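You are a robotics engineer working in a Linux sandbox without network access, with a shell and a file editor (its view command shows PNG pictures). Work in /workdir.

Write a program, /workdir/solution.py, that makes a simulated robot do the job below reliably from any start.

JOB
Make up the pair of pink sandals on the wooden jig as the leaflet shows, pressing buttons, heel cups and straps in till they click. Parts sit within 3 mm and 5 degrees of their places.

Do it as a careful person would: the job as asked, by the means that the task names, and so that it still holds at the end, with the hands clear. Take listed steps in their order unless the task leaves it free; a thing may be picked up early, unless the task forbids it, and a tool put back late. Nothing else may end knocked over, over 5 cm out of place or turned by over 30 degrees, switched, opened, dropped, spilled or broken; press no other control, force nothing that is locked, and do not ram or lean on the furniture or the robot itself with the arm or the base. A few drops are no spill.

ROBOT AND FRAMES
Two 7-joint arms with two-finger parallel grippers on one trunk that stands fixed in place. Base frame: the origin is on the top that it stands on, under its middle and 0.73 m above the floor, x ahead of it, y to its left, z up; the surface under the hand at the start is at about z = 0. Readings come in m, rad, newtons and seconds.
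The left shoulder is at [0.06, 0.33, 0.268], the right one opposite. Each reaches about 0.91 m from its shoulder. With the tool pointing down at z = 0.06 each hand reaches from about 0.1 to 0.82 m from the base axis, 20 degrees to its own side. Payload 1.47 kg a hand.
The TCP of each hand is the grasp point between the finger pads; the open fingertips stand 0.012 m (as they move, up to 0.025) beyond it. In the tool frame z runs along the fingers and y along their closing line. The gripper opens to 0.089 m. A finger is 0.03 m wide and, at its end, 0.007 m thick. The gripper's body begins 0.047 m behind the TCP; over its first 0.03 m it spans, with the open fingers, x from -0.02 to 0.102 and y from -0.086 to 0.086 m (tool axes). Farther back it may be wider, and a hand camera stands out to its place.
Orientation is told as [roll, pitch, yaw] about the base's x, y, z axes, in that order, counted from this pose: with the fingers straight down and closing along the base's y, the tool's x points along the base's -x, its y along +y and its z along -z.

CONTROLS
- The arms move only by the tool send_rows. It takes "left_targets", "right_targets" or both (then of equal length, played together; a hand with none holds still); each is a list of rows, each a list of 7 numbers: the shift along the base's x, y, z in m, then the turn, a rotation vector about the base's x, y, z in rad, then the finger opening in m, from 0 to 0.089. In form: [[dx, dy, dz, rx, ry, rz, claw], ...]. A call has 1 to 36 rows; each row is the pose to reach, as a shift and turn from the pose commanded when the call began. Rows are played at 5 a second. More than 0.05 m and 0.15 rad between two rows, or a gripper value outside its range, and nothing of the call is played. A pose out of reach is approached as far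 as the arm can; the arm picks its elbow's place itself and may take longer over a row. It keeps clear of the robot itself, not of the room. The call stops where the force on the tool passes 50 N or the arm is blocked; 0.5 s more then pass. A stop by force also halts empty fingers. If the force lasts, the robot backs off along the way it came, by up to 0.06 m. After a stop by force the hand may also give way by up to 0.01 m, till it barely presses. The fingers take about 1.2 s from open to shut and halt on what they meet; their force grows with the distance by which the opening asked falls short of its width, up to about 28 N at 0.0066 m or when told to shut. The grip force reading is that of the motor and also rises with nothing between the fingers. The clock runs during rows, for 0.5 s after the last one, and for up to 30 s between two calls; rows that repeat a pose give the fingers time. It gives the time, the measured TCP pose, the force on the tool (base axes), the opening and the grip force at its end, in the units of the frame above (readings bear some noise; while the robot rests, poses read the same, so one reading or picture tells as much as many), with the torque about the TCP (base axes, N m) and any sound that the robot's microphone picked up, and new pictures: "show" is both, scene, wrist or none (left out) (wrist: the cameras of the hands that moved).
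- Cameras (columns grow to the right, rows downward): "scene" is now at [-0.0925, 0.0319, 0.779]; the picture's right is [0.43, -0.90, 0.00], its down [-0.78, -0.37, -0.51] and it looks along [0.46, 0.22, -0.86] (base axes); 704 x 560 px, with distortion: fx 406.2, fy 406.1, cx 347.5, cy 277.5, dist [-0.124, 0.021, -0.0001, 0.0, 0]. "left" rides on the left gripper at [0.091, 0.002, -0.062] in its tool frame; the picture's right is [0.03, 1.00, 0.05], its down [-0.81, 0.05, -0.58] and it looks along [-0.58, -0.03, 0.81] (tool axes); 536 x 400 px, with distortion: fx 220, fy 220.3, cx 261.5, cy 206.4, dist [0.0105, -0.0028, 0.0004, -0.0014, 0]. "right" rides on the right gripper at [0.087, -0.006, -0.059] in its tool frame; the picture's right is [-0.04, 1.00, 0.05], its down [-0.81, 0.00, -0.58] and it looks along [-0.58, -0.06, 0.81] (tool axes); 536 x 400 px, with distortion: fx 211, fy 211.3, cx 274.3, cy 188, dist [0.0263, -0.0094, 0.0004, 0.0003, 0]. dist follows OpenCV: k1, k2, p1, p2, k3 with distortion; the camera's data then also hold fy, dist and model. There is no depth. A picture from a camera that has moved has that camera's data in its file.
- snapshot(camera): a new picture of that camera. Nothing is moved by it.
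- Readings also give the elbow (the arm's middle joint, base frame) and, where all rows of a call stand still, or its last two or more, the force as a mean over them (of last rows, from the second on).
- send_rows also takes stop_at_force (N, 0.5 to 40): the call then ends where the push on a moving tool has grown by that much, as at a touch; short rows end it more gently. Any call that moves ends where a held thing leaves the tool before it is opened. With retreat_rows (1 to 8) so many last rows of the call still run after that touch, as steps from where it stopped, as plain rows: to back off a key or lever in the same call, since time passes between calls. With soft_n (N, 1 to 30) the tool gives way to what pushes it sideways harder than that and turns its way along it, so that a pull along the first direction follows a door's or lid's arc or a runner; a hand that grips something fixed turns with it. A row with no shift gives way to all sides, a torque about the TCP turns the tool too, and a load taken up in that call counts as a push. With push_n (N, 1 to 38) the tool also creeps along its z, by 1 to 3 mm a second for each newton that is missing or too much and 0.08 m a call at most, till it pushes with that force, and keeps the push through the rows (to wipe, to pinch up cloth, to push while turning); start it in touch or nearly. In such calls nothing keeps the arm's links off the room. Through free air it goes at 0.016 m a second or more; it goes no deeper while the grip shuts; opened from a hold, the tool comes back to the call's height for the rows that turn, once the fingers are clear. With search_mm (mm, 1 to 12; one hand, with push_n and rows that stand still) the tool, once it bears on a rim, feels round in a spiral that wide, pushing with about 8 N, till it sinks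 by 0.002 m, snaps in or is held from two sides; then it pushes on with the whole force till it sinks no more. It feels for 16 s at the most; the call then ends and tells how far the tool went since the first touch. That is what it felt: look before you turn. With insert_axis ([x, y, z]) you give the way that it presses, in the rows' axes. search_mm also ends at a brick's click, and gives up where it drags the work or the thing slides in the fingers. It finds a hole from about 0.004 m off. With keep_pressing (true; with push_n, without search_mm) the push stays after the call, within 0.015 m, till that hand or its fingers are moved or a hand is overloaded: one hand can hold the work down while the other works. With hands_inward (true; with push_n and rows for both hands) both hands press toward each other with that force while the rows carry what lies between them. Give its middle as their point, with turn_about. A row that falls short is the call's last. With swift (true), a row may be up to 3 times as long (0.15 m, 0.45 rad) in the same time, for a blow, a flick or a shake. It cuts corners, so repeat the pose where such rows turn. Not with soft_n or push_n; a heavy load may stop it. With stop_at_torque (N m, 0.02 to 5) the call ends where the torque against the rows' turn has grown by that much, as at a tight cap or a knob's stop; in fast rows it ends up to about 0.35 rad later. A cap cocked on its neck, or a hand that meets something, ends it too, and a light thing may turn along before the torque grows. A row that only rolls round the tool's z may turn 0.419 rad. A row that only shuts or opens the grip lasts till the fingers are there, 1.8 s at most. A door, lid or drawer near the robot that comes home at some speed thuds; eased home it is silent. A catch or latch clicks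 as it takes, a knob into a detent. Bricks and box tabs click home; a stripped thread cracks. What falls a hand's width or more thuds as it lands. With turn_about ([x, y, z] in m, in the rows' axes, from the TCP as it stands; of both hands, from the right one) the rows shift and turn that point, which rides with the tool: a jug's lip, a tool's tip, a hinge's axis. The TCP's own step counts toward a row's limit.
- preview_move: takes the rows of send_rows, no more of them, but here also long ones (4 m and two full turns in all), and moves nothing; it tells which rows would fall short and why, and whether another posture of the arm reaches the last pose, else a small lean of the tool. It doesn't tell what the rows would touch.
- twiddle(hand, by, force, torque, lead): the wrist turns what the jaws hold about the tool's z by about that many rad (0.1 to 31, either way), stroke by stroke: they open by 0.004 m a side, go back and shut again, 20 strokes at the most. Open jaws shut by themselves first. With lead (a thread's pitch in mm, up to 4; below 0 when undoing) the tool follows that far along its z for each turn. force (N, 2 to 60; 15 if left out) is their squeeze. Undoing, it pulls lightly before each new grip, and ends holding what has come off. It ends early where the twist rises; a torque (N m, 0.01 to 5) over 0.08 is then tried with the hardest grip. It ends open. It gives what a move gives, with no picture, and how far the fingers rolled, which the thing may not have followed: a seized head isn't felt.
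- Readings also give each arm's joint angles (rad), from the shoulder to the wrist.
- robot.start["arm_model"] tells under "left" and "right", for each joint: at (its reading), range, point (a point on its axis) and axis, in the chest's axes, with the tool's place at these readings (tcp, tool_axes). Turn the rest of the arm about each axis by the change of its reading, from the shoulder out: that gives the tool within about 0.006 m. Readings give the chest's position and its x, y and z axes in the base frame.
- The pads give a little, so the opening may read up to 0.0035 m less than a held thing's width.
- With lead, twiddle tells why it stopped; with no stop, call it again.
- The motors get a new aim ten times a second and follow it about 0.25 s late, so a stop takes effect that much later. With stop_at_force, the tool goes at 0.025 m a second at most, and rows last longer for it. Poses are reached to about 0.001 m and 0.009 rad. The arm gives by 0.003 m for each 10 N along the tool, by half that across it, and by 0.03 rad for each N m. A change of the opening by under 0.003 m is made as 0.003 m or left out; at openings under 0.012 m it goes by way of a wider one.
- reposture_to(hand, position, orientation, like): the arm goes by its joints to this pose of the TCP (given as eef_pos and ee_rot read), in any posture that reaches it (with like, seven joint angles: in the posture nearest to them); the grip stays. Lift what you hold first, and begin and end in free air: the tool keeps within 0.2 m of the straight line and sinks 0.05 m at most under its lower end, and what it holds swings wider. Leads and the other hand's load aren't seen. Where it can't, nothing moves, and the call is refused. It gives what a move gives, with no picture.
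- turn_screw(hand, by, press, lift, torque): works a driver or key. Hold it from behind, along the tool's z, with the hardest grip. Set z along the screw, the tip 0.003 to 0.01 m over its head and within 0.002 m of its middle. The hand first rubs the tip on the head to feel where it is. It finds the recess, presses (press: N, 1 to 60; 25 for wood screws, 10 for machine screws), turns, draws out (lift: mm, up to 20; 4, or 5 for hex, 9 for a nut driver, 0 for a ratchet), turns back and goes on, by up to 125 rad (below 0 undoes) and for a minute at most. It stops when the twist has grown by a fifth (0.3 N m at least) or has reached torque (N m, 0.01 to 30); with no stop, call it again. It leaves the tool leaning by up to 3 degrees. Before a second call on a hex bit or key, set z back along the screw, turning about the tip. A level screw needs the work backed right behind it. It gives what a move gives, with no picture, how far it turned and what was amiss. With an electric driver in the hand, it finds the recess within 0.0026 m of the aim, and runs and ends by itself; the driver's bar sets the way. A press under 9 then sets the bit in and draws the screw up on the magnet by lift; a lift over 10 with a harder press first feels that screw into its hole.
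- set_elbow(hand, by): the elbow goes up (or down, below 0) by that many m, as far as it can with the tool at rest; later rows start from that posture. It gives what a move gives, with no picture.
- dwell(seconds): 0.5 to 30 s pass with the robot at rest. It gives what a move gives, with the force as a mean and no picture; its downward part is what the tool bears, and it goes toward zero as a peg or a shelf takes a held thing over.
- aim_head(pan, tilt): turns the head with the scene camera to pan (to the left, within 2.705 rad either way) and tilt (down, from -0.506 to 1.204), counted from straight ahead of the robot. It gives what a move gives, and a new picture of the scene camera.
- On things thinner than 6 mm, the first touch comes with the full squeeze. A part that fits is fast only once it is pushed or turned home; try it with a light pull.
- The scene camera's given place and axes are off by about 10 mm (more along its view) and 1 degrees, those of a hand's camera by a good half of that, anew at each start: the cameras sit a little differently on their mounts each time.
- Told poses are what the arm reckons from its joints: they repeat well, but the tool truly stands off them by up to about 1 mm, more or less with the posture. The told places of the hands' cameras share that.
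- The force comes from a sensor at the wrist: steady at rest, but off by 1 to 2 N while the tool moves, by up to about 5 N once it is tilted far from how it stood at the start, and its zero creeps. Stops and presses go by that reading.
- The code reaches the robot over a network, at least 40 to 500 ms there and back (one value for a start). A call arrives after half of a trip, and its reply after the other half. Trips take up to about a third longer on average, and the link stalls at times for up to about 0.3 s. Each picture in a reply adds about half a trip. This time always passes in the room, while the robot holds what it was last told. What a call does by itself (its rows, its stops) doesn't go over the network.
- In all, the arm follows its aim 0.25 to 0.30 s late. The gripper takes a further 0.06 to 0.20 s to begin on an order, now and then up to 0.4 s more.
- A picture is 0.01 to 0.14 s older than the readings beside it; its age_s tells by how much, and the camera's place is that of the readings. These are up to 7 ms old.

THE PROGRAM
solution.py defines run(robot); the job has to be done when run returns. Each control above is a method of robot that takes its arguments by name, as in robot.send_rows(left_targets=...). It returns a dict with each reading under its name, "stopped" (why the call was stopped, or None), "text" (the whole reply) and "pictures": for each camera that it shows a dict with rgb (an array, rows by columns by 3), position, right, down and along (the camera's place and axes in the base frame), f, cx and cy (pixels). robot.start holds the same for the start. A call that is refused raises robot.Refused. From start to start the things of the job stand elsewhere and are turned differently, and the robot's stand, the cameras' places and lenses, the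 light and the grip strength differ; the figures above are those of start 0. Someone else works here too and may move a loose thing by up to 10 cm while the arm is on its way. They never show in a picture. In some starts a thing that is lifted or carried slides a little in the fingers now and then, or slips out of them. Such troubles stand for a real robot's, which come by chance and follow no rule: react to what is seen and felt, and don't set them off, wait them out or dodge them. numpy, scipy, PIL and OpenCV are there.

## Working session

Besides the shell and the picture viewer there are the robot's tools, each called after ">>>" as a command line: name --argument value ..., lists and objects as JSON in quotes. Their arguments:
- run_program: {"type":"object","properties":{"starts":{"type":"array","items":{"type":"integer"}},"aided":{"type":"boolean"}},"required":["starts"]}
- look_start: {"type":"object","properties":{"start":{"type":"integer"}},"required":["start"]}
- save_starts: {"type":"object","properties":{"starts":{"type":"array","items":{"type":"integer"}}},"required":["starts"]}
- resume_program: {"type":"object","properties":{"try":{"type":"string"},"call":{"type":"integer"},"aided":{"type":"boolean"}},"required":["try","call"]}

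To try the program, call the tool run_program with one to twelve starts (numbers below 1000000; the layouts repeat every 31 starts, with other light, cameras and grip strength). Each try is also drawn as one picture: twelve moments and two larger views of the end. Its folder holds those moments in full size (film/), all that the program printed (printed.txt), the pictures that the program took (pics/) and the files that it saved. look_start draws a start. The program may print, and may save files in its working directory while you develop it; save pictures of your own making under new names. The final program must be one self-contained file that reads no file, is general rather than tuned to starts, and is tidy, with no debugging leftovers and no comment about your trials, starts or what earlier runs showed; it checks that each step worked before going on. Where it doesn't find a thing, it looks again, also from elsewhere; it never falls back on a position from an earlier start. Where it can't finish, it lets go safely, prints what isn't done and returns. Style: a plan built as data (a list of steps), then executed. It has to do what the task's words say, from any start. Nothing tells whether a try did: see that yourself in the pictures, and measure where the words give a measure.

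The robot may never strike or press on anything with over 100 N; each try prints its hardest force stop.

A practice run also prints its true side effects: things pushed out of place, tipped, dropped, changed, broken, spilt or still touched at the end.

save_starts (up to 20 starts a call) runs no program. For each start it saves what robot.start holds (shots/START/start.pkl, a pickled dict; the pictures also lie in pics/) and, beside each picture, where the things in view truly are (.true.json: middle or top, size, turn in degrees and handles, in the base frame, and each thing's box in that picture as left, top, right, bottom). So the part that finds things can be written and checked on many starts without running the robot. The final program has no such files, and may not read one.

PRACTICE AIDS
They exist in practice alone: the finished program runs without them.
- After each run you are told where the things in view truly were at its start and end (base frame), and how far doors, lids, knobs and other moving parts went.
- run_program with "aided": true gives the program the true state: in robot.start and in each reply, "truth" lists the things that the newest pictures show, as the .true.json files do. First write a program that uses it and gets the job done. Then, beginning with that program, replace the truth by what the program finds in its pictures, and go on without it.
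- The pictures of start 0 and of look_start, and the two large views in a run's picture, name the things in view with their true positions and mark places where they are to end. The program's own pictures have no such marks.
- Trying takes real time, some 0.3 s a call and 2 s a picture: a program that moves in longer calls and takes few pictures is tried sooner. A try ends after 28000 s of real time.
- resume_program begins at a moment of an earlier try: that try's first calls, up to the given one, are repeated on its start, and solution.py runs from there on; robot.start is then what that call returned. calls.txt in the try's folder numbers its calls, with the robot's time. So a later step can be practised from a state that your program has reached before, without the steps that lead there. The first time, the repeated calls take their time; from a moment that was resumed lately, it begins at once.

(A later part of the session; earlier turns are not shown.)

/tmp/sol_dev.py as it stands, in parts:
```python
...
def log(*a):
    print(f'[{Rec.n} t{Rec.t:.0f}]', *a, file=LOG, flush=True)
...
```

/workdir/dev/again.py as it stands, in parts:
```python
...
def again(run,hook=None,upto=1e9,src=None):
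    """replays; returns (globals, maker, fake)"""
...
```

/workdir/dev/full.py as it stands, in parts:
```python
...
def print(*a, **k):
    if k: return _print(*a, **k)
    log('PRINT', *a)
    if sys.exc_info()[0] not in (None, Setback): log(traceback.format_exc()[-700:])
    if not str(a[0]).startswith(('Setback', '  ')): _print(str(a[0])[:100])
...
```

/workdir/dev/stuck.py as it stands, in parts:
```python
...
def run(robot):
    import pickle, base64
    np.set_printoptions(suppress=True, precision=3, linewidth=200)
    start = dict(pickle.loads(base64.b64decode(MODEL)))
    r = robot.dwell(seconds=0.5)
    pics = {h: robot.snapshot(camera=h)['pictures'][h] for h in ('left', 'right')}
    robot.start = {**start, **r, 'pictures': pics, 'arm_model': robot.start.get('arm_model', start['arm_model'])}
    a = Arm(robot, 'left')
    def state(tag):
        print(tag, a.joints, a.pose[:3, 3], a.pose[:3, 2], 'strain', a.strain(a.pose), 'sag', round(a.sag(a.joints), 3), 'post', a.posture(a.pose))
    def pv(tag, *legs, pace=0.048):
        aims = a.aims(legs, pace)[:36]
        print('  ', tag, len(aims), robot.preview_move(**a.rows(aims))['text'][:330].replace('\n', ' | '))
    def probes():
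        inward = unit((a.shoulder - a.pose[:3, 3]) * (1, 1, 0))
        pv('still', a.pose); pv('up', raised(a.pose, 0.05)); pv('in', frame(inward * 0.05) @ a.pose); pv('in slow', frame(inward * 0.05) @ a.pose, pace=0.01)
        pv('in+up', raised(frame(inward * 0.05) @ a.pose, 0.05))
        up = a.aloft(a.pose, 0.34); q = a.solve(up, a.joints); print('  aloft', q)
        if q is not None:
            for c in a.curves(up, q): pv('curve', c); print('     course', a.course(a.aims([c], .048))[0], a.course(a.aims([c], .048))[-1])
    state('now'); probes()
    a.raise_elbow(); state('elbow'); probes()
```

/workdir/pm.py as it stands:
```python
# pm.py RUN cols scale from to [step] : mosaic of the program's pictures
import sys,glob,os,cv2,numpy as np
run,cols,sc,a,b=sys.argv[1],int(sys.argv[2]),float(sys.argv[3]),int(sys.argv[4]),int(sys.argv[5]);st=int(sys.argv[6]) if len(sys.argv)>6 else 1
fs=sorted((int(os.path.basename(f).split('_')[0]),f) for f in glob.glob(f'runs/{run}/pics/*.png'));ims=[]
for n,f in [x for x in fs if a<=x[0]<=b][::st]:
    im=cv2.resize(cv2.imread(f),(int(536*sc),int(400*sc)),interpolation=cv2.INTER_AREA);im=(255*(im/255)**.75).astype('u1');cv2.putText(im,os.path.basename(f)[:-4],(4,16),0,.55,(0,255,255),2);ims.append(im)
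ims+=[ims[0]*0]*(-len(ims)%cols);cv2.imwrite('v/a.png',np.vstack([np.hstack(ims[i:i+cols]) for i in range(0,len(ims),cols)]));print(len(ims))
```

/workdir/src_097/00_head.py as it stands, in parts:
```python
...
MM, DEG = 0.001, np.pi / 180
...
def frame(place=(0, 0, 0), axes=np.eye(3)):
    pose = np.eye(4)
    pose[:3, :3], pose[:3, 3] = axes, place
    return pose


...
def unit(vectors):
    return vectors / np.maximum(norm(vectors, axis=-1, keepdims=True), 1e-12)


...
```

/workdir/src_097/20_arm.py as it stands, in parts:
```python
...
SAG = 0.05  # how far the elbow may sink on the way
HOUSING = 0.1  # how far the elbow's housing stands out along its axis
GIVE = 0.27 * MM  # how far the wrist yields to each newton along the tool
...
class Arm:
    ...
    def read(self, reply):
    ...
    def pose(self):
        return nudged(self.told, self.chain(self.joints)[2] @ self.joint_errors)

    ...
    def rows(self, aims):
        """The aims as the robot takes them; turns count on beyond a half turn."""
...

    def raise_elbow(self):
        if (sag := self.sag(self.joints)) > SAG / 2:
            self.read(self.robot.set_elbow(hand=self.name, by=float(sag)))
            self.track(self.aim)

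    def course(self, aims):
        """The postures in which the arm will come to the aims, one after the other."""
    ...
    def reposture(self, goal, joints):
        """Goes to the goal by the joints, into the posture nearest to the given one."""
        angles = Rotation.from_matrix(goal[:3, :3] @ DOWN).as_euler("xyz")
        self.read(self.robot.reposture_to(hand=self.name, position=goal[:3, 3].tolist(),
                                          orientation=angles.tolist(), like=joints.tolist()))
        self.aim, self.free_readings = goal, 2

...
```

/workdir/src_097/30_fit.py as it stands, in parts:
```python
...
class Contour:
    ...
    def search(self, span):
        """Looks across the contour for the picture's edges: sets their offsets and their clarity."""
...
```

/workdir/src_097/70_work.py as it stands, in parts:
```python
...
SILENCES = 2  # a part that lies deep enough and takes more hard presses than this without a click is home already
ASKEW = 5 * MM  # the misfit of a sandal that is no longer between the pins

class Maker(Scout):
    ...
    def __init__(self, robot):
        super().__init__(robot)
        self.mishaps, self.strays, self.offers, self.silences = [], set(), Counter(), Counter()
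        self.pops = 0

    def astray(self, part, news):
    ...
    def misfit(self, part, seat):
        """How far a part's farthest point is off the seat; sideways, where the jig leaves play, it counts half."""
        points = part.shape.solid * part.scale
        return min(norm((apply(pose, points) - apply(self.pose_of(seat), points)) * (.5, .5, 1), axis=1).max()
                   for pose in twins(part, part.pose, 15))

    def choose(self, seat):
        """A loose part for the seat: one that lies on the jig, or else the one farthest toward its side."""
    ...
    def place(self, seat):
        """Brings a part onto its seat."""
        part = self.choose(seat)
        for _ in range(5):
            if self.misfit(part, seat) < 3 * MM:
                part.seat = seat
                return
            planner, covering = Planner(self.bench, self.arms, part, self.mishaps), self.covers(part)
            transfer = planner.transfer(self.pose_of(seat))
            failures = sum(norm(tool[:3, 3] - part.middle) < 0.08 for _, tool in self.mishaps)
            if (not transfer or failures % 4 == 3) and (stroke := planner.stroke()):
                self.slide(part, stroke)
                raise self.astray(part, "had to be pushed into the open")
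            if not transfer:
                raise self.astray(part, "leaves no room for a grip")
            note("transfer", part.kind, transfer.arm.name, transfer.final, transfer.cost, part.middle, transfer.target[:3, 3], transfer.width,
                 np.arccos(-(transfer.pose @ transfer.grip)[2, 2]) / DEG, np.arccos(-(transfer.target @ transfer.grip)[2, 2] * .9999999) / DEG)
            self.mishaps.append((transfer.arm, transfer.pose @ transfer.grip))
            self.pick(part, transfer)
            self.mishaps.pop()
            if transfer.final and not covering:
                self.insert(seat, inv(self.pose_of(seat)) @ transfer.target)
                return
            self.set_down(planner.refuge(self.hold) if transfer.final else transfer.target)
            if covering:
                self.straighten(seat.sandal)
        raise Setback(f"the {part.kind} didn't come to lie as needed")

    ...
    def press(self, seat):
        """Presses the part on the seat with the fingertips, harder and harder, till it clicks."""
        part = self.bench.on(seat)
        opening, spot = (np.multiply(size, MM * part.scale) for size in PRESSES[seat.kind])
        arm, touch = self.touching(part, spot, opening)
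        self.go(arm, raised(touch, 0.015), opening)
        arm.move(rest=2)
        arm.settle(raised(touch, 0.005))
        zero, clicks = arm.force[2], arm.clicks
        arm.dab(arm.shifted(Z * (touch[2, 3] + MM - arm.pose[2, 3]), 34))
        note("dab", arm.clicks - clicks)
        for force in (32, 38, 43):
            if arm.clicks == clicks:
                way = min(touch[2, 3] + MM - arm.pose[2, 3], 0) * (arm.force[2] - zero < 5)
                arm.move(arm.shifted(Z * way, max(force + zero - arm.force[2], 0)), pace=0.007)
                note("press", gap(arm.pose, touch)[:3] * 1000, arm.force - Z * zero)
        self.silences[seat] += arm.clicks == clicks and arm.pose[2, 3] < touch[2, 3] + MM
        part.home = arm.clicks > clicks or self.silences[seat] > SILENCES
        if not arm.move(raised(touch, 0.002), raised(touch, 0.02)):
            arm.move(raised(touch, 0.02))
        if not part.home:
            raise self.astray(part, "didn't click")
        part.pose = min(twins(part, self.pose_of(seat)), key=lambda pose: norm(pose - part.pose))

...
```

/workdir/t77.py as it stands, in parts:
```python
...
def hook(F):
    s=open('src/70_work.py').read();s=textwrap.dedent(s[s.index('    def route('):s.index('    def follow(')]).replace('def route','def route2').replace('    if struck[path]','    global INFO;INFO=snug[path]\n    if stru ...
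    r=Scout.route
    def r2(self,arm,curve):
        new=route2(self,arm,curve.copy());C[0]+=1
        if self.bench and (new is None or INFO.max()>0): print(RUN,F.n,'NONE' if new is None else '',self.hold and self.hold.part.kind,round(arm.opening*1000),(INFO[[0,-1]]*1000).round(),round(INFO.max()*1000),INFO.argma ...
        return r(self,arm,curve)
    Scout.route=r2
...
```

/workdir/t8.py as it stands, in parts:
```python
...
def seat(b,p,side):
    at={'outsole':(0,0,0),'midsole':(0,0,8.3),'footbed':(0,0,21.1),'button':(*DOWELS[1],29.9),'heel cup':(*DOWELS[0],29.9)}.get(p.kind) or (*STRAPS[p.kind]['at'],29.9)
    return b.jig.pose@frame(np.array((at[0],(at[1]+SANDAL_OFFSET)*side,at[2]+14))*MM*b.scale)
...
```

>>> resume_program --try "098_start263" --call 781

```text
start 263: the program ran to its end; ended at 1237 s after 14 calls; force stops 0; side effects: sa instep l is still touched; picture: runs/099_start263/film.png
truly, at the start (base frame, m): left black outsole middle [0.372, 0.558, 0.017], turned -6.0 degrees; left cork midsole middle [0.4, 0.769, 0.005], turned -5.0 degrees; left cream footbed middle [0.237, -0.007, 0.003], turned -13.0 degrees; right black outsole middle [0.289, 0.228, 0.017], turned -12.0 degrees; right cork midsole middle [0.368, 0.678, 0.005], turned 167.0 degrees; right cream footbed middle [0.329, 0.121, 0.003], turned 0.0 degrees; teal cushion button middle [0.154, 0.5, 0.003], turned -151.0 degrees; teal cushion button middle [0.179, 0.352, 0.003], turned -172.0 degrees; pink heel cup middle [0.531, 0.547, 0.024], turned -8.0 degrees; pink buckle strap middle [0.723, 0.626, 0.008], turned -29.0 degrees; pink flower strap middle [0.56, 0.726, 0.024], turned -8.0 degrees; teal cushion button middle [0.282, 0.512, 0.003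], turned -80.0 degrees; teal cushion button middle [0.185, 0.159, 0.003], turned -179.0 degrees; pink heel cup middle [0.584, 0.079, 0.02], turned 54.0 degrees; pink buckle strap middle [0.445, -0.093, 0.008], turned 149.0 degrees; pink flower strap middle [0.596, -0.045, 0.008], turned 76.0 degrees
truly, at the end (base frame, m): left black outsole middle [0.434, 0.433, 0.032], turned -8.0 degrees; left cork midsole middle [0.434, 0.433, 0.029], turned -8.0 degrees; left cream footbed middle [0.434, 0.433, 0.04], turned -8.0 degrees; right black outsole middle [0.418, 0.309, 0.032], turned -7.0 degrees; right cork midsole middle [0.418, 0.309, 0.029], turned -7.0 degrees; right cream footbed middle [0.417, 0.31, 0.04], turned -7.0 degrees; teal cushion button middle [0.453, 0.431, 0.05], turned 144.0 degrees; teal cushion button middle [0.437, 0.307, 0.05], turned -125.0 degrees; pink heel cup middle [0.374, 0.441, 0.059], turned -8.0 degrees; pink buckle strap middle [0.723, 0.625, 0.043], turned 23.0 degrees; pink flower strap middle [0.56, 0.726, 0.024], turned -8.0 degrees; teal cushion button middle [0.357, 0.316, 0.05], turned 142.0 degrees; pink heel cup middle [0.357, 0.316, 0.059], turned -7.0 degrees; pink buckle strap middle [0.445, -0.093, 0.008], turned 149.0 degrees; pink flower strap middle [0.596, -0.045, 0.008], turned 76.0 degrees; sandal leaflet middle [0.661, 0.346, 0.131], turned -101.0 degrees
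now [-0.401  1.529  0.002  0.044 -0.005  1.578  0.728] [0.715 0.609 0.058] [-0.008 -0.001 -1.   ] strain 0.49730382453631394 sag 0.114 post [-0.401  1.142 -0.     0.757 -0.002  1.251  0.729]
   still 1 every row is in reach
   up 2 every row is in reach
   in 2 left hand would fall short: row 1, 2 (row 1: joint 4 at its end (1 is at the shoulder); short by 0.018 m and 0.0 rad; another posture of the arm reaches the last pose)
   in slow 6 left hand would fall short: row 2, 3, 4, 5, 6 (row 2: joint 4 at its end (1 is at the shoulder); short by 0.009 m and 0.0 rad; another posture of the arm reaches the last pose)
   in+up 2 left hand would fall short: row 1, 2 (row 1: joint 4 at its end (1 is at the shoulder); short by 0.023 m and 0.0 rad; another posture of the arm reaches the last pose)
  aloft None
elbow [-0.394  1.504  2.136  0.047 -2.135  1.672  0.775] [0.715 0.608 0.059] [-0.01  -0.001 -1.   ] strain 0.49965239752243945 sag 0.026 post [-0.4    1.144 -0.     0.75  -0.003  1.257  0.731]
   still 1 every row is in reach
   up 2 every row is in reach
   in 2 left hand would fall short: row 1, 2 (row 1: joint 4 at its end (1 is at the shoulder); short by 0.018 m and 0.0 rad; another posture of the arm reaches the last pose)
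   in slow 5 left hand would fall short: row 2, 3, 4, 5 (row 2: joint 4 at its end (1 is at the shoulder); short by 0.012 m and 0.0 rad; another posture of the arm reaches the last pose)
   in+up 2 left hand would fall short: row 1, 2 (row 1: joint 4 at its end (1 is at the shoulder); short by 0.023 m and 0.0 rad; another posture of the arm reaches the last pose)
  aloft None
```

```bash
cd /workdir && cp final_097.py solution.py; cat $(ls -d runs/*_start263 | tail -1)/printed.txt | head -14
```

```text
now [-0.401  1.529  0.002  0.044 -0.005  1.578  0.728] [0.715 0.609 0.058] [-0.008 -0.001 -1.   ] strain 0.49730382453631394 sag 0.114 post [-0.401  1.142 -0.     0.757 -0.002  1.251  0.729]
   still 1 every row is in reach
   up 2 every row is in reach
   in 2 left hand would fall short: row 1, 2 (row 1: joint 4 at its end (1 is at the shoulder); short by 0.018 m and 0.0 rad; another posture of the arm reaches the last pose)
   in slow 6 left hand would fall short: row 2, 3, 4, 5, 6 (row 2: joint 4 at its end (1 is at the shoulder); short by 0.009 m and 0.0 rad; another posture of the arm reaches the last pose)
   in+up 2 left hand would fall short: row 1, 2 (row 1: joint 4 at its end (1 is at the shoulder); short by 0.023 m and 0.0 rad; another posture of the arm reaches the last pose)
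  aloft None
elbow [-0.394  1.504  2.136  0.047 -2.135  1.672  0.775] [0.715 0.608 0.059] [-0.01  -0.001 -1.   ] strain 0.49965239752243945 sag 0.026 post [-0.4    1.144 -0.     0.75  -0.003  1.257  0.731]
   still 1 every row is in reach
   up 2 every row is in reach
   in 2 left hand would fall short: row 1, 2 (row 1: joint 4 at its end (1 is at the shoulder); short by 0.018 m and 0.0 rad; another posture of the arm reaches the last pose)
   in slow 5 left hand would fall short: row 2, 3, 4, 5 (row 2: joint 4 at its end (1 is at the shoulder); short by 0.012 m and 0.0 rad; another posture of the arm reaches the last pose)
   in+up 2 left hand would fall short: row 1, 2 (row 1: joint 4 at its end (1 is at the shoulder); short by 0.023 m and 0.0 rad; another posture of the arm reaches the last pose)
  aloft None
```

```bash
cd /workdir; python - <<'E'
import itertools
for s in (258,264):
    L=[l.split() for l in open(f'runs/098_start{s}/calls.txt')]
    out=[]
    for k,g in itertools.groupby(L,key=lambda l:l[3]):
        g=list(g);out.append((int(g[0][0]),k[:4],len(g)))
    print(s,[o for o in out if (o[1]=='prev' and o[2]>1) or o[1] in('repo',)],len(L))
    print('  elbow',[o[0] for o in out if o[1]=='set_'])
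E
grep -c "no way" runs/*/printed.txt runs/*/log.txt 2>/dev/null | grep -v ':0' | tail -30; python pm.py 098_start260 10 0.34 230 1200 2
```

```text
258 [] 916
  elbow [15, 20, 59, 62, 161, 449, 454, 778]
264 [(860, 'repo', 1)] 1045
  elbow [15, 20, 51, 64, 83, 493, 588, 707, 732, 843, 857, 888, 900, 962, 1029]
runs/063_start196/printed.txt:2
runs/067_start212/printed.txt:4
runs/072_start212/printed.txt:4
runs/098_start263/printed.txt:17
runs/098_start264/printed.txt:1
runs/014_start34/log.txt:19
runs/032_start103/log.txt:1
runs/034_start107/log.txt:2
runs/036_start111/log.txt:3
runs/037_start145/log.txt:11
runs/052_start155/log.txt:3
runs/052_start161/log.txt:9
runs/054_start167/log.txt:9
runs/054_start172/log.txt:5
runs/054_start175/log.txt:1
runs/055_start178/log.txt:1
runs/055_start180/log.txt:1
runs/064_start201/log.txt:1
runs/064_start202/log.txt:1
runs/064_start203/log.txt:14
runs/064_start204/log.txt:5
runs/070_start212/log.txt:36
runs/070_start229/log.txt:15
runs/071_start212/log.txt:4
runs/073_start229/log.txt:8
runs/074_start229/log.txt:4
runs/075_start212/log.txt:4
runs/077_start212/log.txt:1
80
```

View /workdir/v/a.png

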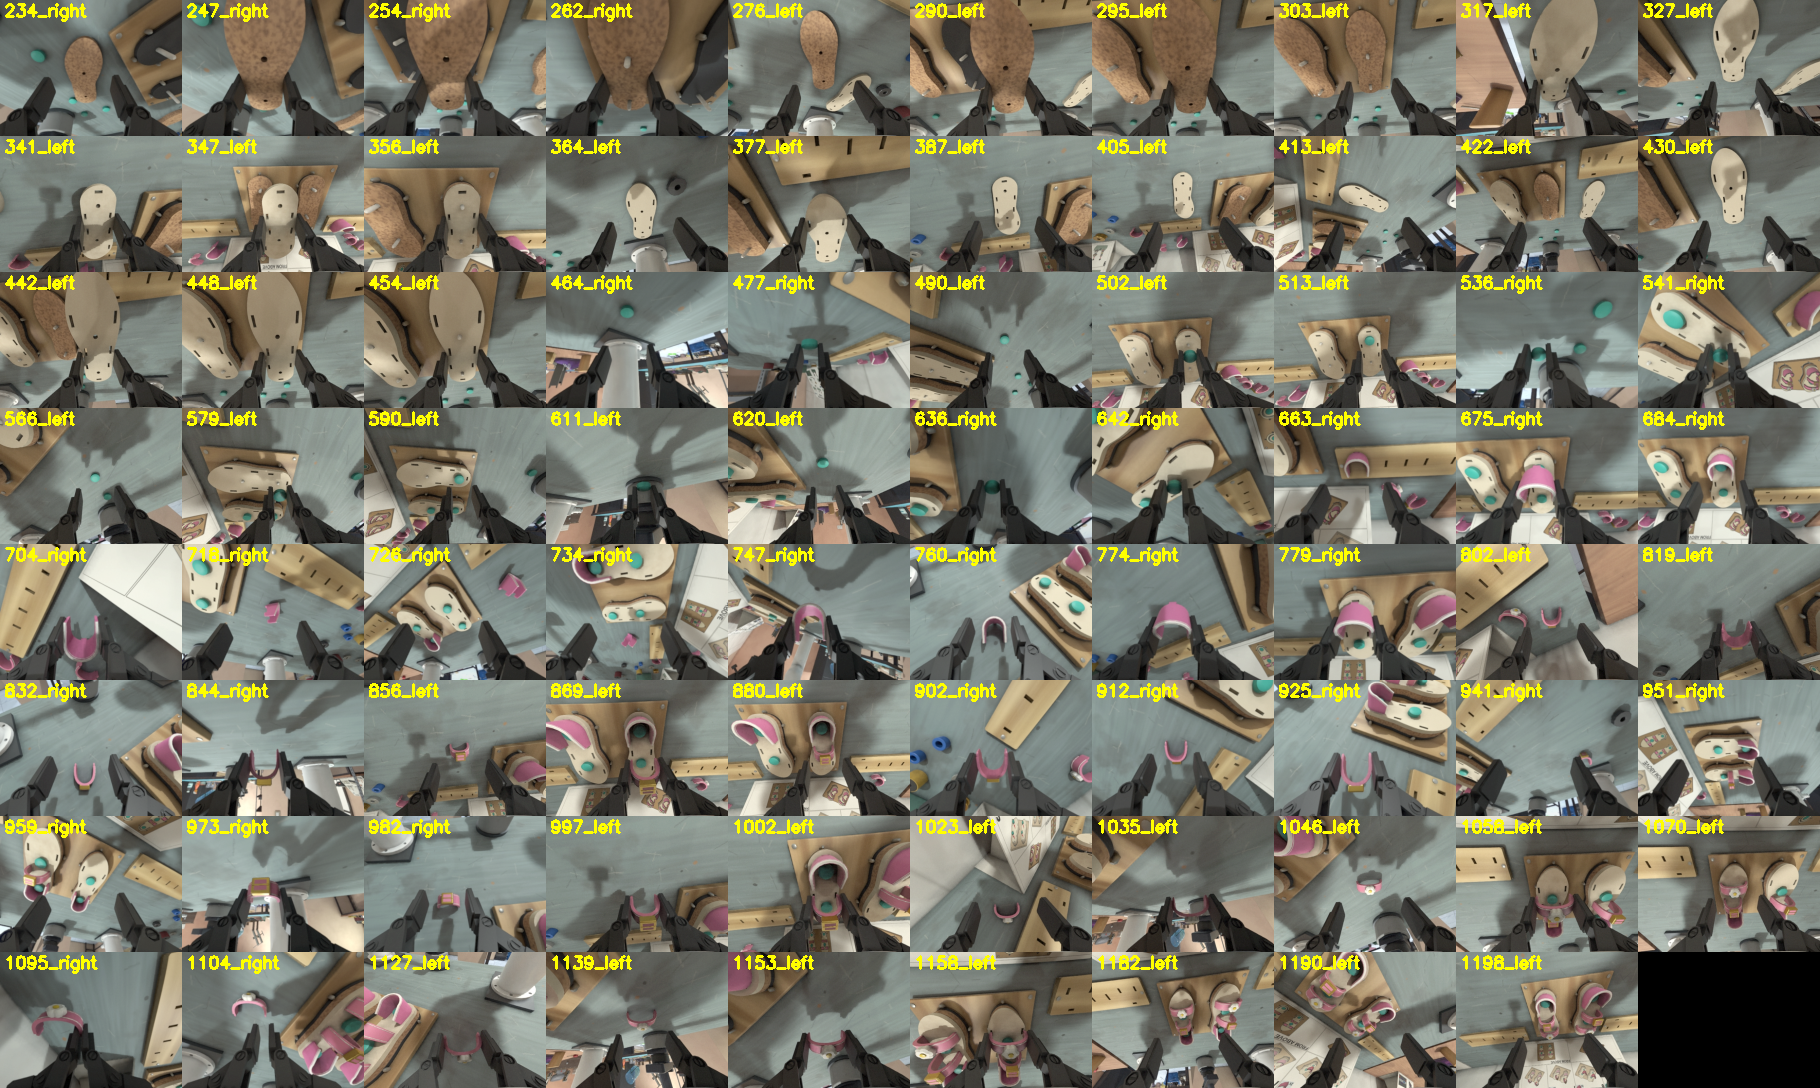

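```bash
cd /workdir && grep -n "def dab" -A8 src/20_arm.py; grep -n "def shifted" -A4 src/20_arm.py; cat > pt.py <<'E'
import sys,glob,os,json
run=sys.argv[1];L=[l.split() for l in open(f'runs/{run}/calls.txt')]
fs=sorted((int(os.path.basename(f).split('_')[0]),f) for f in glob.glob(f'runs/{run}/pics/*.json'));fs=[x for x in fs if x[0]]
k=0;t=0;cur=None;out=[]
for l in L:
    dt=float(l[1])-t;t=float(l[1])
    if l[3]=='snapshot': cur=[fs[k][0],l[0],[]];out.append(cur);k+=1
    elif cur: cur[2].append(f'{dt:.1f}' if l[3]=='send_rows' else l[3][:3])
for n,c,s in out:
    if n in map(int,sys.argv[2:]) or (len(sys.argv)==2 and len(s)>8 and s[0]!='pre' and False) or (len(sys.argv)==2 and len(s)>7 and s[0] in('pre','set')): print(n,'call',c,' '.join(s))
E
python pt.py 098_start260
```

```text
193:    def dab(self, leg):
194-        """Goes along the leg and, after a moment, straight back."""
195-        aims = self.aims([leg], 0.012)
196-        self.play([*aims, aims[-1], self.aim])
197-
198-    def settle(self, goal):
199-        """Goes to a goal close by, and makes up for what the joints fall short of it sideways."""
200-        through = self.move(goal, pace=0.01)
201-        for _ in range(3):
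188:    def shifted(self, by, push=0):
189-        """A leg that moves the commanded pose by a vector, and then on so as to push down so many newtons harder."""
190-        goal = nudged(self.aim, gap(self.pose, self.told) + np.r_[by, 0, 0, 0])
191-        return [goal, nudged(goal, self.yielding(-Z * push))]
192-
267 call 239 pre 5.4 pre 3.2 set pre 2.6 1.1
704 call 659 pre 3.2 0.8 1.3 1.8 pre 0.8 1.3
925 call 874 pre 2.2 set pre 2.2 0.8 1.2 1.7 pre 1.0 1.3
1104 call 1050 pre 6.0 set pre 4.7 set pre 3.1 set pre 1.4 2.0
```

```bash
cd /workdir; cmp solution.py final_097.py && echo same; python pt.py 098_start260 $(ls runs/098_start260/pics/*.json | xargs -n1 basename | cut -d_ -f1 | sort -un | awk '$1>360' | sed 's/^0*//') | awk 'NF>12' | cut -c1-170
```

```text
same
513 call 474 1.4 pre 0.8 1.2 1.0 0.7 1.6 1.0 pre 4.2 pre 5.5
550 call 509 1.4 pre 0.9 1.2 1.0 1.5 1.6 0.8 1.4 0.9 pre 4.5 pre 4.4 2.4
590 call 548 1.4 pre 0.8 1.1 1.0 2.1 1.0 pre 2.4 1.3
651 call 607 1.4 pre 0.8 1.2 0.7 0.8 1.6 1.0 pre 4.2 1.8
684 call 639 1.3 pre 1.0 1.2 0.7 1.8 0.9 pre 2.8 1.4
788 call 741 2.0 pre 0.9 1.2 1.0 1.6 1.0 pre 4.0 pre 4.0 1.6
880 call 830 1.7 pre 1.1 1.2 1.0 1.6 0.9 pre 4.0 pre 5.7 1.2
925 call 874 pre 2.2 set pre 2.2 0.8 1.2 1.7 pre 1.0 1.3
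1012 call 959 1.7 pre 1.1 1.2 1.0 1.6 1.0 pre 4.8 2.7
1070 call 1016 2.1 pre 0.9 1.2 1.0 1.9 1.0 pre 3.8 set pre 0.9 pre 5.9 2.0
1104 call 1050 pre 6.0 set pre 4.7 set pre 3.1 set pre 1.4 2.0
1167 call 1112 1.9 pre 0.9 1.2 0.8 0.8 0.8 0.7 1.6 1.0 pre 1.2 2.0
```

```bash
cd /workdir && cat > dev/stub.py <<'E'
def run(robot):
    s = robot.start
    h = min(("left", "right"), key=lambda h: s[h + "_eef_pos"][2])
    print(h, [s.get(k) for k in ("t", h + "_eef_pos", h + "_ee_rot", h + "_ft_force", h + "_wrist_torque", h + "_width", h + "_joint angles")])
    print([l for l in s["text"].split("\n") if not l.startswith(("t:", "left", "right", "chest", "head"))])
E
cp dev/stub.py solution.py
```

```text
(no output)
```

>>> resume_program --try "098_start260" --call 515

```text
start 260: the program ran to its end; ended at 626 s after 0 calls; force stops 0; side effects: sa pad1 l is still touched; picture: runs/100_start260/film.png
truly, at the start (base frame, m): left black outsole middle [0.297, 0.235, 0.008], turned 4.0 degrees; left cork midsole middle [0.22, 0.317, -0.003], turned 26.0 degrees; left cream footbed middle [0.252, 0.438, -0.005], turned 5.0 degrees; right black outsole middle [0.305, -0.113, 0.008], turned -13.0 degrees; right cork midsole middle [0.315, -0.229, -0.003], turned 28.0 degrees; right cream footbed middle [0.233, -0.347, -0.005], turned -12.0 degrees; teal cushion button middle [0.136, 0.196, -0.005], turned 27.0 degrees; teal cushion button middle [0.103, 0.054, -0.005], turned -72.0 degrees; pink heel cup middle [0.434, 0.257, 0.015], turned 4.0 degrees; pink buckle strap middle [0.561, 0.427, 0.0], turned -120.0 degrees; pink flower strap middle [0.515, 0.354, 0.0], turned -51.0 degrees; teal cushion button middle [0.162, -0.036, -0.005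], turned 145.0 degrees; teal cushion button middle [0.087, -0.027, -0.005], turned 81.0 degrees; pink heel cup middle [0.575, -0.184, 0.011], turned 128.0 degrees; pink buckle strap middle [0.491, -0.381, 0.0], turned -144.0 degrees; pink flower strap middle [0.657, -0.298, 0.0], turned 82.0 degrees
truly, at the end (base frame, m): left black outsole middle [0.363, 0.115, 0.022], turned 5.0 degrees; left cork midsole middle [0.362, 0.115, 0.019], turned 5.0 degrees; left cream footbed middle [0.362, 0.115, 0.03], turned 5.0 degrees; right black outsole middle [0.371, 0.0, 0.022], turned 3.0 degrees; right cork midsole middle [0.37, -0.001, 0.019], turned 3.0 degrees; right cream footbed middle [0.37, -0.001, 0.03], turned 3.0 degrees; teal cushion button middle [0.306, 0.111, 0.04], turned 73.0 degrees; teal cushion button middle [0.377, 0.12, 0.043], turned 62.0 degrees; pink heel cup middle [0.434, 0.257, 0.015], turned 4.0 degrees; pink buckle strap middle [0.561, 0.427, 0.0], turned -120.0 degrees; pink flower strap middle [0.515, 0.354, 0.0], turned -51.0 degrees; teal cushion button middle [0.162, -0.036, -0.005], turned 145.0 degrees; teal cushion button middle [0.087, -0.027, -0.005], turned 81.0 degrees; pink heel cup middle [0.575, -0.184, 0.011], turned 128.0 degrees; pink flower strap middle [0.657, -0.298, 0.0], turned 82.0 degrees; sandal leaflet middle [0.608, 0.085, 0.121], turned -87.0 degrees
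right [626.2, [0.3798, 0.1173, 0.074], [0.0, -0.002, -0.683], [0.3, -1.5, 2.0], [-0.09, -0.12, 0.01], 0.0083, [-1.597, -0.564, 2.477, 1.88, 0.452, 0.853, -1.81]]
[]
```

>>> resume_program --try "098_start260" --call 518

```text
start 260: the program ran to its end; ended at 630 s after 0 calls; force stops 1, the hardest at 78 N; side effects: sa pad1 l is still touched; picture: runs/101_start260/film.png
truly, at the start (base frame, m): left black outsole middle [0.297, 0.235, 0.008], turned 4.0 degrees; left cork midsole middle [0.22, 0.317, -0.003], turned 26.0 degrees; left cream footbed middle [0.252, 0.438, -0.005], turned 5.0 degrees; right black outsole middle [0.305, -0.113, 0.008], turned -13.0 degrees; right cork midsole middle [0.315, -0.229, -0.003], turned 28.0 degrees; right cream footbed middle [0.233, -0.347, -0.005], turned -12.0 degrees; teal cushion button middle [0.136, 0.196, -0.005], turned 27.0 degrees; teal cushion button middle [0.103, 0.054, -0.005], turned -72.0 degrees; pink heel cup middle [0.434, 0.257, 0.015], turned 4.0 degrees; pink buckle strap middle [0.561, 0.427, 0.0], turned -120.0 degrees; pink flower strap middle [0.515, 0.354, 0.0], turned -51.0 degrees; teal cushion button middle [0.162, -0.036, -0.005], turned 145.0 degrees; teal cushion button middle [0.087, -0.027, -0.005], turned 81.0 degrees; pink heel cup middle [0.575, -0.184, 0.011], turned 128.0 degrees; pink buckle strap middle [0.491, -0.381, 0.0], turned -144.0 degrees; pink flower strap middle [0.657, -0.298, 0.0], turned 82.0 degrees
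truly, at the end (base frame, m): left black outsole middle [0.362, 0.116, 0.022], turned 5.0 degrees; left cork midsole middle [0.362, 0.115, 0.019], turned 5.0 degrees; left cream footbed middle [0.363, 0.116, 0.03], turned 5.0 degrees; right black outsole middle [0.371, 0.0, 0.022], turned 3.0 degrees; right cork midsole middle [0.37, -0.001, 0.019], turned 3.0 degrees; right cream footbed middle [0.37, -0.001, 0.03], turned 3.0 degrees; teal cushion button middle [0.306, 0.111, 0.04], turned 73.0 degrees; teal cushion button middle [0.38, 0.118, 0.04], turned 55.0 degrees; pink heel cup middle [0.434, 0.257, 0.015], turned 4.0 degrees; pink buckle strap middle [0.561, 0.427, 0.0], turned -120.0 degrees; pink flower strap middle [0.515, 0.354, 0.0], turned -51.0 degrees; teal cushion button middle [0.162, -0.036, -0.005], turned 145.0 degrees; teal cushion button middle [0.087, -0.027, -0.005], turned 81.0 degrees; pink flower strap middle [0.657, -0.298, 0.0], turned 82.0 degrees; sandal leaflet middle [0.608, 0.085, 0.121], turned -87.0 degrees; blue hand screw middle [0.268, 0.617, 0.028], turned -86.0 degrees
right [630.0, [0.3809, 0.1151, 0.0688], [-0.009, -0.009, -0.684], [-1.9, 0.2, 1.7], [-0.04, -0.06, 0.01], 0.0079, [-1.59, -0.583, 2.464, 1.874, 0.463, 0.857, -1.813]]
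['heard: snap', 'stops so far: 1, the hardest at 78 N', 'stopped in row 1 (right hand): the force on the tool passed its limit at 78 N (the readings are from after the stop); the commanded pose is now the measured one']
```

```bash
cd /workdir && cp final_097.py solution.py
```

```text
(no output)
```

```bash
cd /workdir; python - <<'E'
import glob,re,collections
C=collections.Counter();rows=[]
for f in sorted(glob.glob('runs/0[5-9]*/log.txt')):
    if int(f[5:8])<58: continue
    L=open(f).read().split('\n');kind=None
    for i,l in enumerate(L):
        if '===== press' in l: kind=l.split('press the ')[1].split(' of')[0]
        if re.search(r'\] dab \d',l):
            j=i+1;seq=[]
            while j<len(L) and '=====' not in L[j]: seq.append(L[j]);j+=1
            n=sum('] press [' in s for s in seq);C[kind,n]+=1
            if n: rows.append((f[5:17],kind,[re.sub(r'\s+',' ',s.split('] ',1)[1])[:64] for s in seq if '] press [' in s or 'heard' in s or 'limit' in s or 'Setback' in s][:5]))
print(sorted(C.items()))
for r in rows[:30]: print(*r)
E
```

```text
[(('buckle strap', 0), 55), (('button', 0), 131), (('button', 3), 6), (('flower strap', 0), 51), (('heel cup', 0), 57), (('heel cup', 1), 2)]
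064_start203 button ['press [ 0.57 -0.27 -2.07] [ 6. 0.3 23.2]', 'press [ 0.37 -1.17 -3.87] [ 9.6 -0.1 32.1]', 'press [-0.23 -1.37 -4.37] [ 9. 0.9 42.6]', "PRINT Setback: the button didn't click"]
070_start227 heel cup [' > heard: snap', 'press [-2.07 0.35 -1.85] [ 1.1 0.2 29. ]']
070_start228 button ['press [1.46 0.99 3.43] [-1.7 0. 38.1]', 'press [1.26 0.79 3.43] [-2.5 0.1 37.8]', 'press [0.76 0.89 3.43] [-3.4 0.1 43.8]', "PRINT Setback: the button didn't click"]
070_start228 heel cup [' > heard: snap', 'press [-2.18 0.35 -2.18] [-1.4 0.2 28. ]']
086_start224 button ['press [-0.91 -0.06 -0.81] [-0.4 -0.6 30.7]', 'press [-0.71 0.04 -0.91] [-0.7 -0.5 39.1]', 'press [-0.91 -0.06 -0.91] [ 0.3 -0.4 42.3]']
086_start224 button ['press [-0.61 -0.21 -0.45] [ 0.2 -0.9 29.6]', 'press [-0.91 -0.31 -0.45] [ 2.1 -1.5 36.3]', 'press [-1.01 -0.21 -0.55] [ 2.3 -1.1 43.7]']
086_start226 button ['press [-1.24 0.12 -1.09] [ 2. -0.1 28.5]', 'press [-0.94 -0.18 -1.29] [-1.1 1.5 41.3]', 'press [-1.14 0.02 -1.19] [ 2.2 1. 39.9]']
086_start226 button ['press [-0.97 -0.25 -0.73] [-1.1 1.5 32.7]', 'press [-0.77 -0.35 -0.83] [-2.4 1.1 38.1]', 'press [-0.77 -0.45 -0.93] [-2.4 1.9 45.3]']
```

```bash
cd /workdir && python - <<'E'
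import cv2,numpy as np,glob
ims=[]
for n in (541,550):
    im=cv2.imread(glob.glob(f'runs/098_start260/pics/{n}_*.png')[0]);ims.append(cv2.resize(im[150:340,190:380],None,fx=3,fy=3,interpolation=cv2.INTER_CUBIC))
cv2.imwrite('v/a.png',np.hstack(ims))
E
python pt.py 098_start260 539 541
```

```text
539 call 499 1.3
541 call 501 0.9 0.8 0.8 1.4 0.7 1.2 1.9
```

View /workdir/v/a.png

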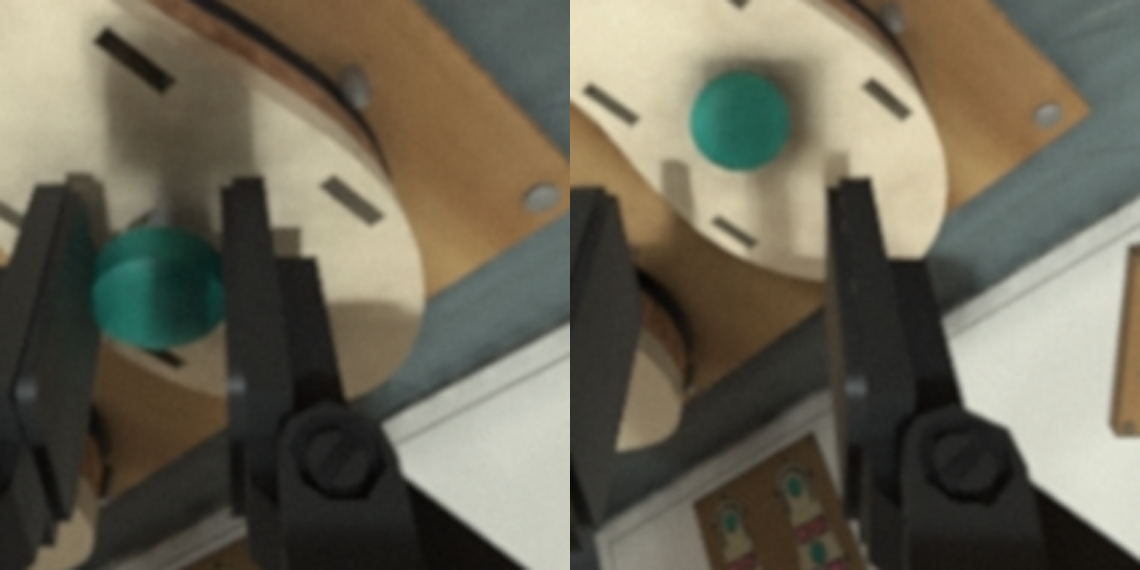

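```bash
cd /workdir && python - <<'E'
def sub(f,a,b):
    s=open(f).read(); assert s.count(a)==1,(f,a,s.count(a)); open(f,'w').write(s.replace(a,b))
A,W='src/20_arm.py','src/70_work.py'
sub(A,'''HOUSING = 0.1''','''STRETCHED = 0.45  # the elbow's angle at the arm's full reach
HOUSING = 0.1''')
sub(A,'''    def raise_elbow(self):
''','''    def raise_elbow(self):
        """Brings the elbow up; one that has passed through the full stretch is first bent the right way again."""
        if self.joints[3] < STRETCHED:
            inward = unit((self.shoulder - self.told[:3, 3]) * (1, 1, 0))
            self.reposture(frame(3 * MM * inward) @ self.told, np.r_[self.joints[:3], 1.2, self.joints[4:]])
''')
sub(W,'''        self.pops = 0
''','''        self.presses, self.cocked, self.pops = Counter(), False, 0
''')
sub(W,'''        """Brings a part onto its seat."""
        part = self.choose(seat)
        for _ in range(5):
            if self.misfit(part, seat) < 3 * MM:
''','''        """Brings a part onto its seat; one that was felt to be cocked there is set on anew."""
        part, cocked, self.cocked = self.choose(seat), self.cocked, False
        for _ in range(5):
            if self.misfit(part, seat) < 3 * MM and not cocked:
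''')
sub(W,'''harder and harder, till it clicks."""
''','''harder and harder, till it clicks or proves cocked."""
''')
sub(W,'''        for force in (32, 38, 43):
            if arm.clicks == clicks:
''','''        self.presses[seat] += 1
        for force in (32, 38, 43):
            if arm.clicks == clicks and not self.cocked:
''')
sub(W,'''arm.force - Z * zero)
''','''arm.force - Z * zero)
                proud = arm.pose[2, 3] > touch[2, 3] + 2 * MM and arm.force[2] - zero > 15
                self.cocked = proud and arm.clicks == clicks and self.presses[seat] <= RESEATINGS
''')
sub(W,'''ASKEW = 5 * MM''','''RESEATINGS = 2  # how often a part that stands proud under a press is set on anew before it is pressed harder
ASKEW = 5 * MM''')
E
sed -i "s/    state('now'); probes()/    state('now')/" dev/stuck.py; python build.py dev/model.py dev/stuck.py
```

```text
2270 lines
names ok True
```

>>> resume_program --try "098_start263" --call 781

```text
start 263: the program ran to its end; ended at 1234 s after 11 calls; force stops 0; side effects: sa instep l is still touched; picture: runs/102_start263/film.png
truly, at the start (base frame, m): left black outsole middle [0.372, 0.558, 0.017], turned -6.0 degrees; left cork midsole middle [0.4, 0.769, 0.005], turned -5.0 degrees; left cream footbed middle [0.237, -0.007, 0.003], turned -13.0 degrees; right black outsole middle [0.289, 0.228, 0.017], turned -12.0 degrees; right cork midsole middle [0.368, 0.678, 0.005], turned 167.0 degrees; right cream footbed middle [0.329, 0.121, 0.003], turned 0.0 degrees; teal cushion button middle [0.154, 0.5, 0.003], turned -151.0 degrees; teal cushion button middle [0.179, 0.352, 0.003], turned -172.0 degrees; pink heel cup middle [0.531, 0.547, 0.024], turned -8.0 degrees; pink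 buckle strap middle [0.723, 0.626, 0.008], turned -29.0 degrees; pink flower strap middle [0.56, 0.726, 0.024], turned -8.0 degrees; teal cushion button middle [0.282, 0.512, 0.003], turned -80.0 degrees; teal cushion button middle [0.185, 0.159, 0.003], turned -179.0 degrees; pink heel cup middle [0.584, 0.079, 0.02], turned 54.0 degrees; pink buckle strap middle [0.445, -0.093, 0.008], turned 149.0 degrees; pink flower strap middle [0.596, -0.045, 0.008], turned 76.0 degrees
truly, at the end (base frame, m): left black outsole middle [0.434, 0.433, 0.032], turned -8.0 degrees; left cork midsole middle [0.434, 0.433, 0.029], turned -8.0 degrees; left cream footbed middle [0.434, 0.433, 0.04], turned -8.0 degrees; right black outsole middle [0.418, 0.309, 0.032], turned -7.0 degrees; right cork midsole middle [0.418, 0.309, 0.029], turned -7.0 degrees; right cream footbed middle [0.417, 0.31, 0.04], turned -7.0 degrees; teal cushion button middle [0.453, 0.431, 0.05], turned 144.0 degrees; teal cushion button middle [0.437, 0.307, 0.05], turned -125.0 degrees; pink heel cup middle [0.374, 0.441, 0.059], turned -8.0 degrees; pink buckle strap middle [0.721, 0.624, 0.042], turned -165.0 degrees; pink flower strap middle [0.56, 0.726, 0.024], turned -8.0 degrees; teal cushion button middle [0.357, 0.316, 0.05], turned 142.0 degrees; pink heel cup middle [0.357, 0.316, 0.059], turned -7.0 degrees; pink buckle strap middle [0.445, -0.093, 0.008], turned 149.0 degrees; pink flower strap middle [0.596, -0.045, 0.008], turned 76.0 degrees; sandal leaflet middle [0.659, 0.339, 0.131], turned -100.0 degrees
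now [-0.401  1.529  0.002  0.044 -0.005  1.578  0.728] [0.715 0.609 0.058] [-0.008 -0.001 -1.   ] strain 0.49730382453631394 sag 0.114 post [-0.401  1.142 -0.     0.757 -0.002  1.251  0.729]
elbow [-0.304  1.121 -0.227  0.813  0.213  1.23   0.654] [0.713 0.607 0.058] [-0.004  0.002 -1.   ] strain 0.47267841159919305 sag 0.001 post [-0.4    1.108 -0.     0.819 -0.003  1.217  0.731]
   still 1 every row is in reach
   up 2 every row is in reach
   in 2 every row is in reach
   in slow 5 every row is in reach
   in+up 2 every row is in reach
  aloft [-0.388 -0.401 -0.01   2.113 -0.004  1.429  0.734]
   curve 10 every row is in reach
     course [-0.268  0.938 -0.242  1.036  0.207  1.192  0.64 ] [-0.063 -0.419 -0.267  2.112 -0.108  1.436  0.837]
   curve 11 every row is in reach
     course [-0.284  0.995 -0.238  0.924  0.207  1.245  0.648] [-0.075 -0.418 -0.258  2.112 -0.105  1.436  0.833]
```

```bash
cd /workdir && cp final_097.py solution.py
```

```text
(no output)
```

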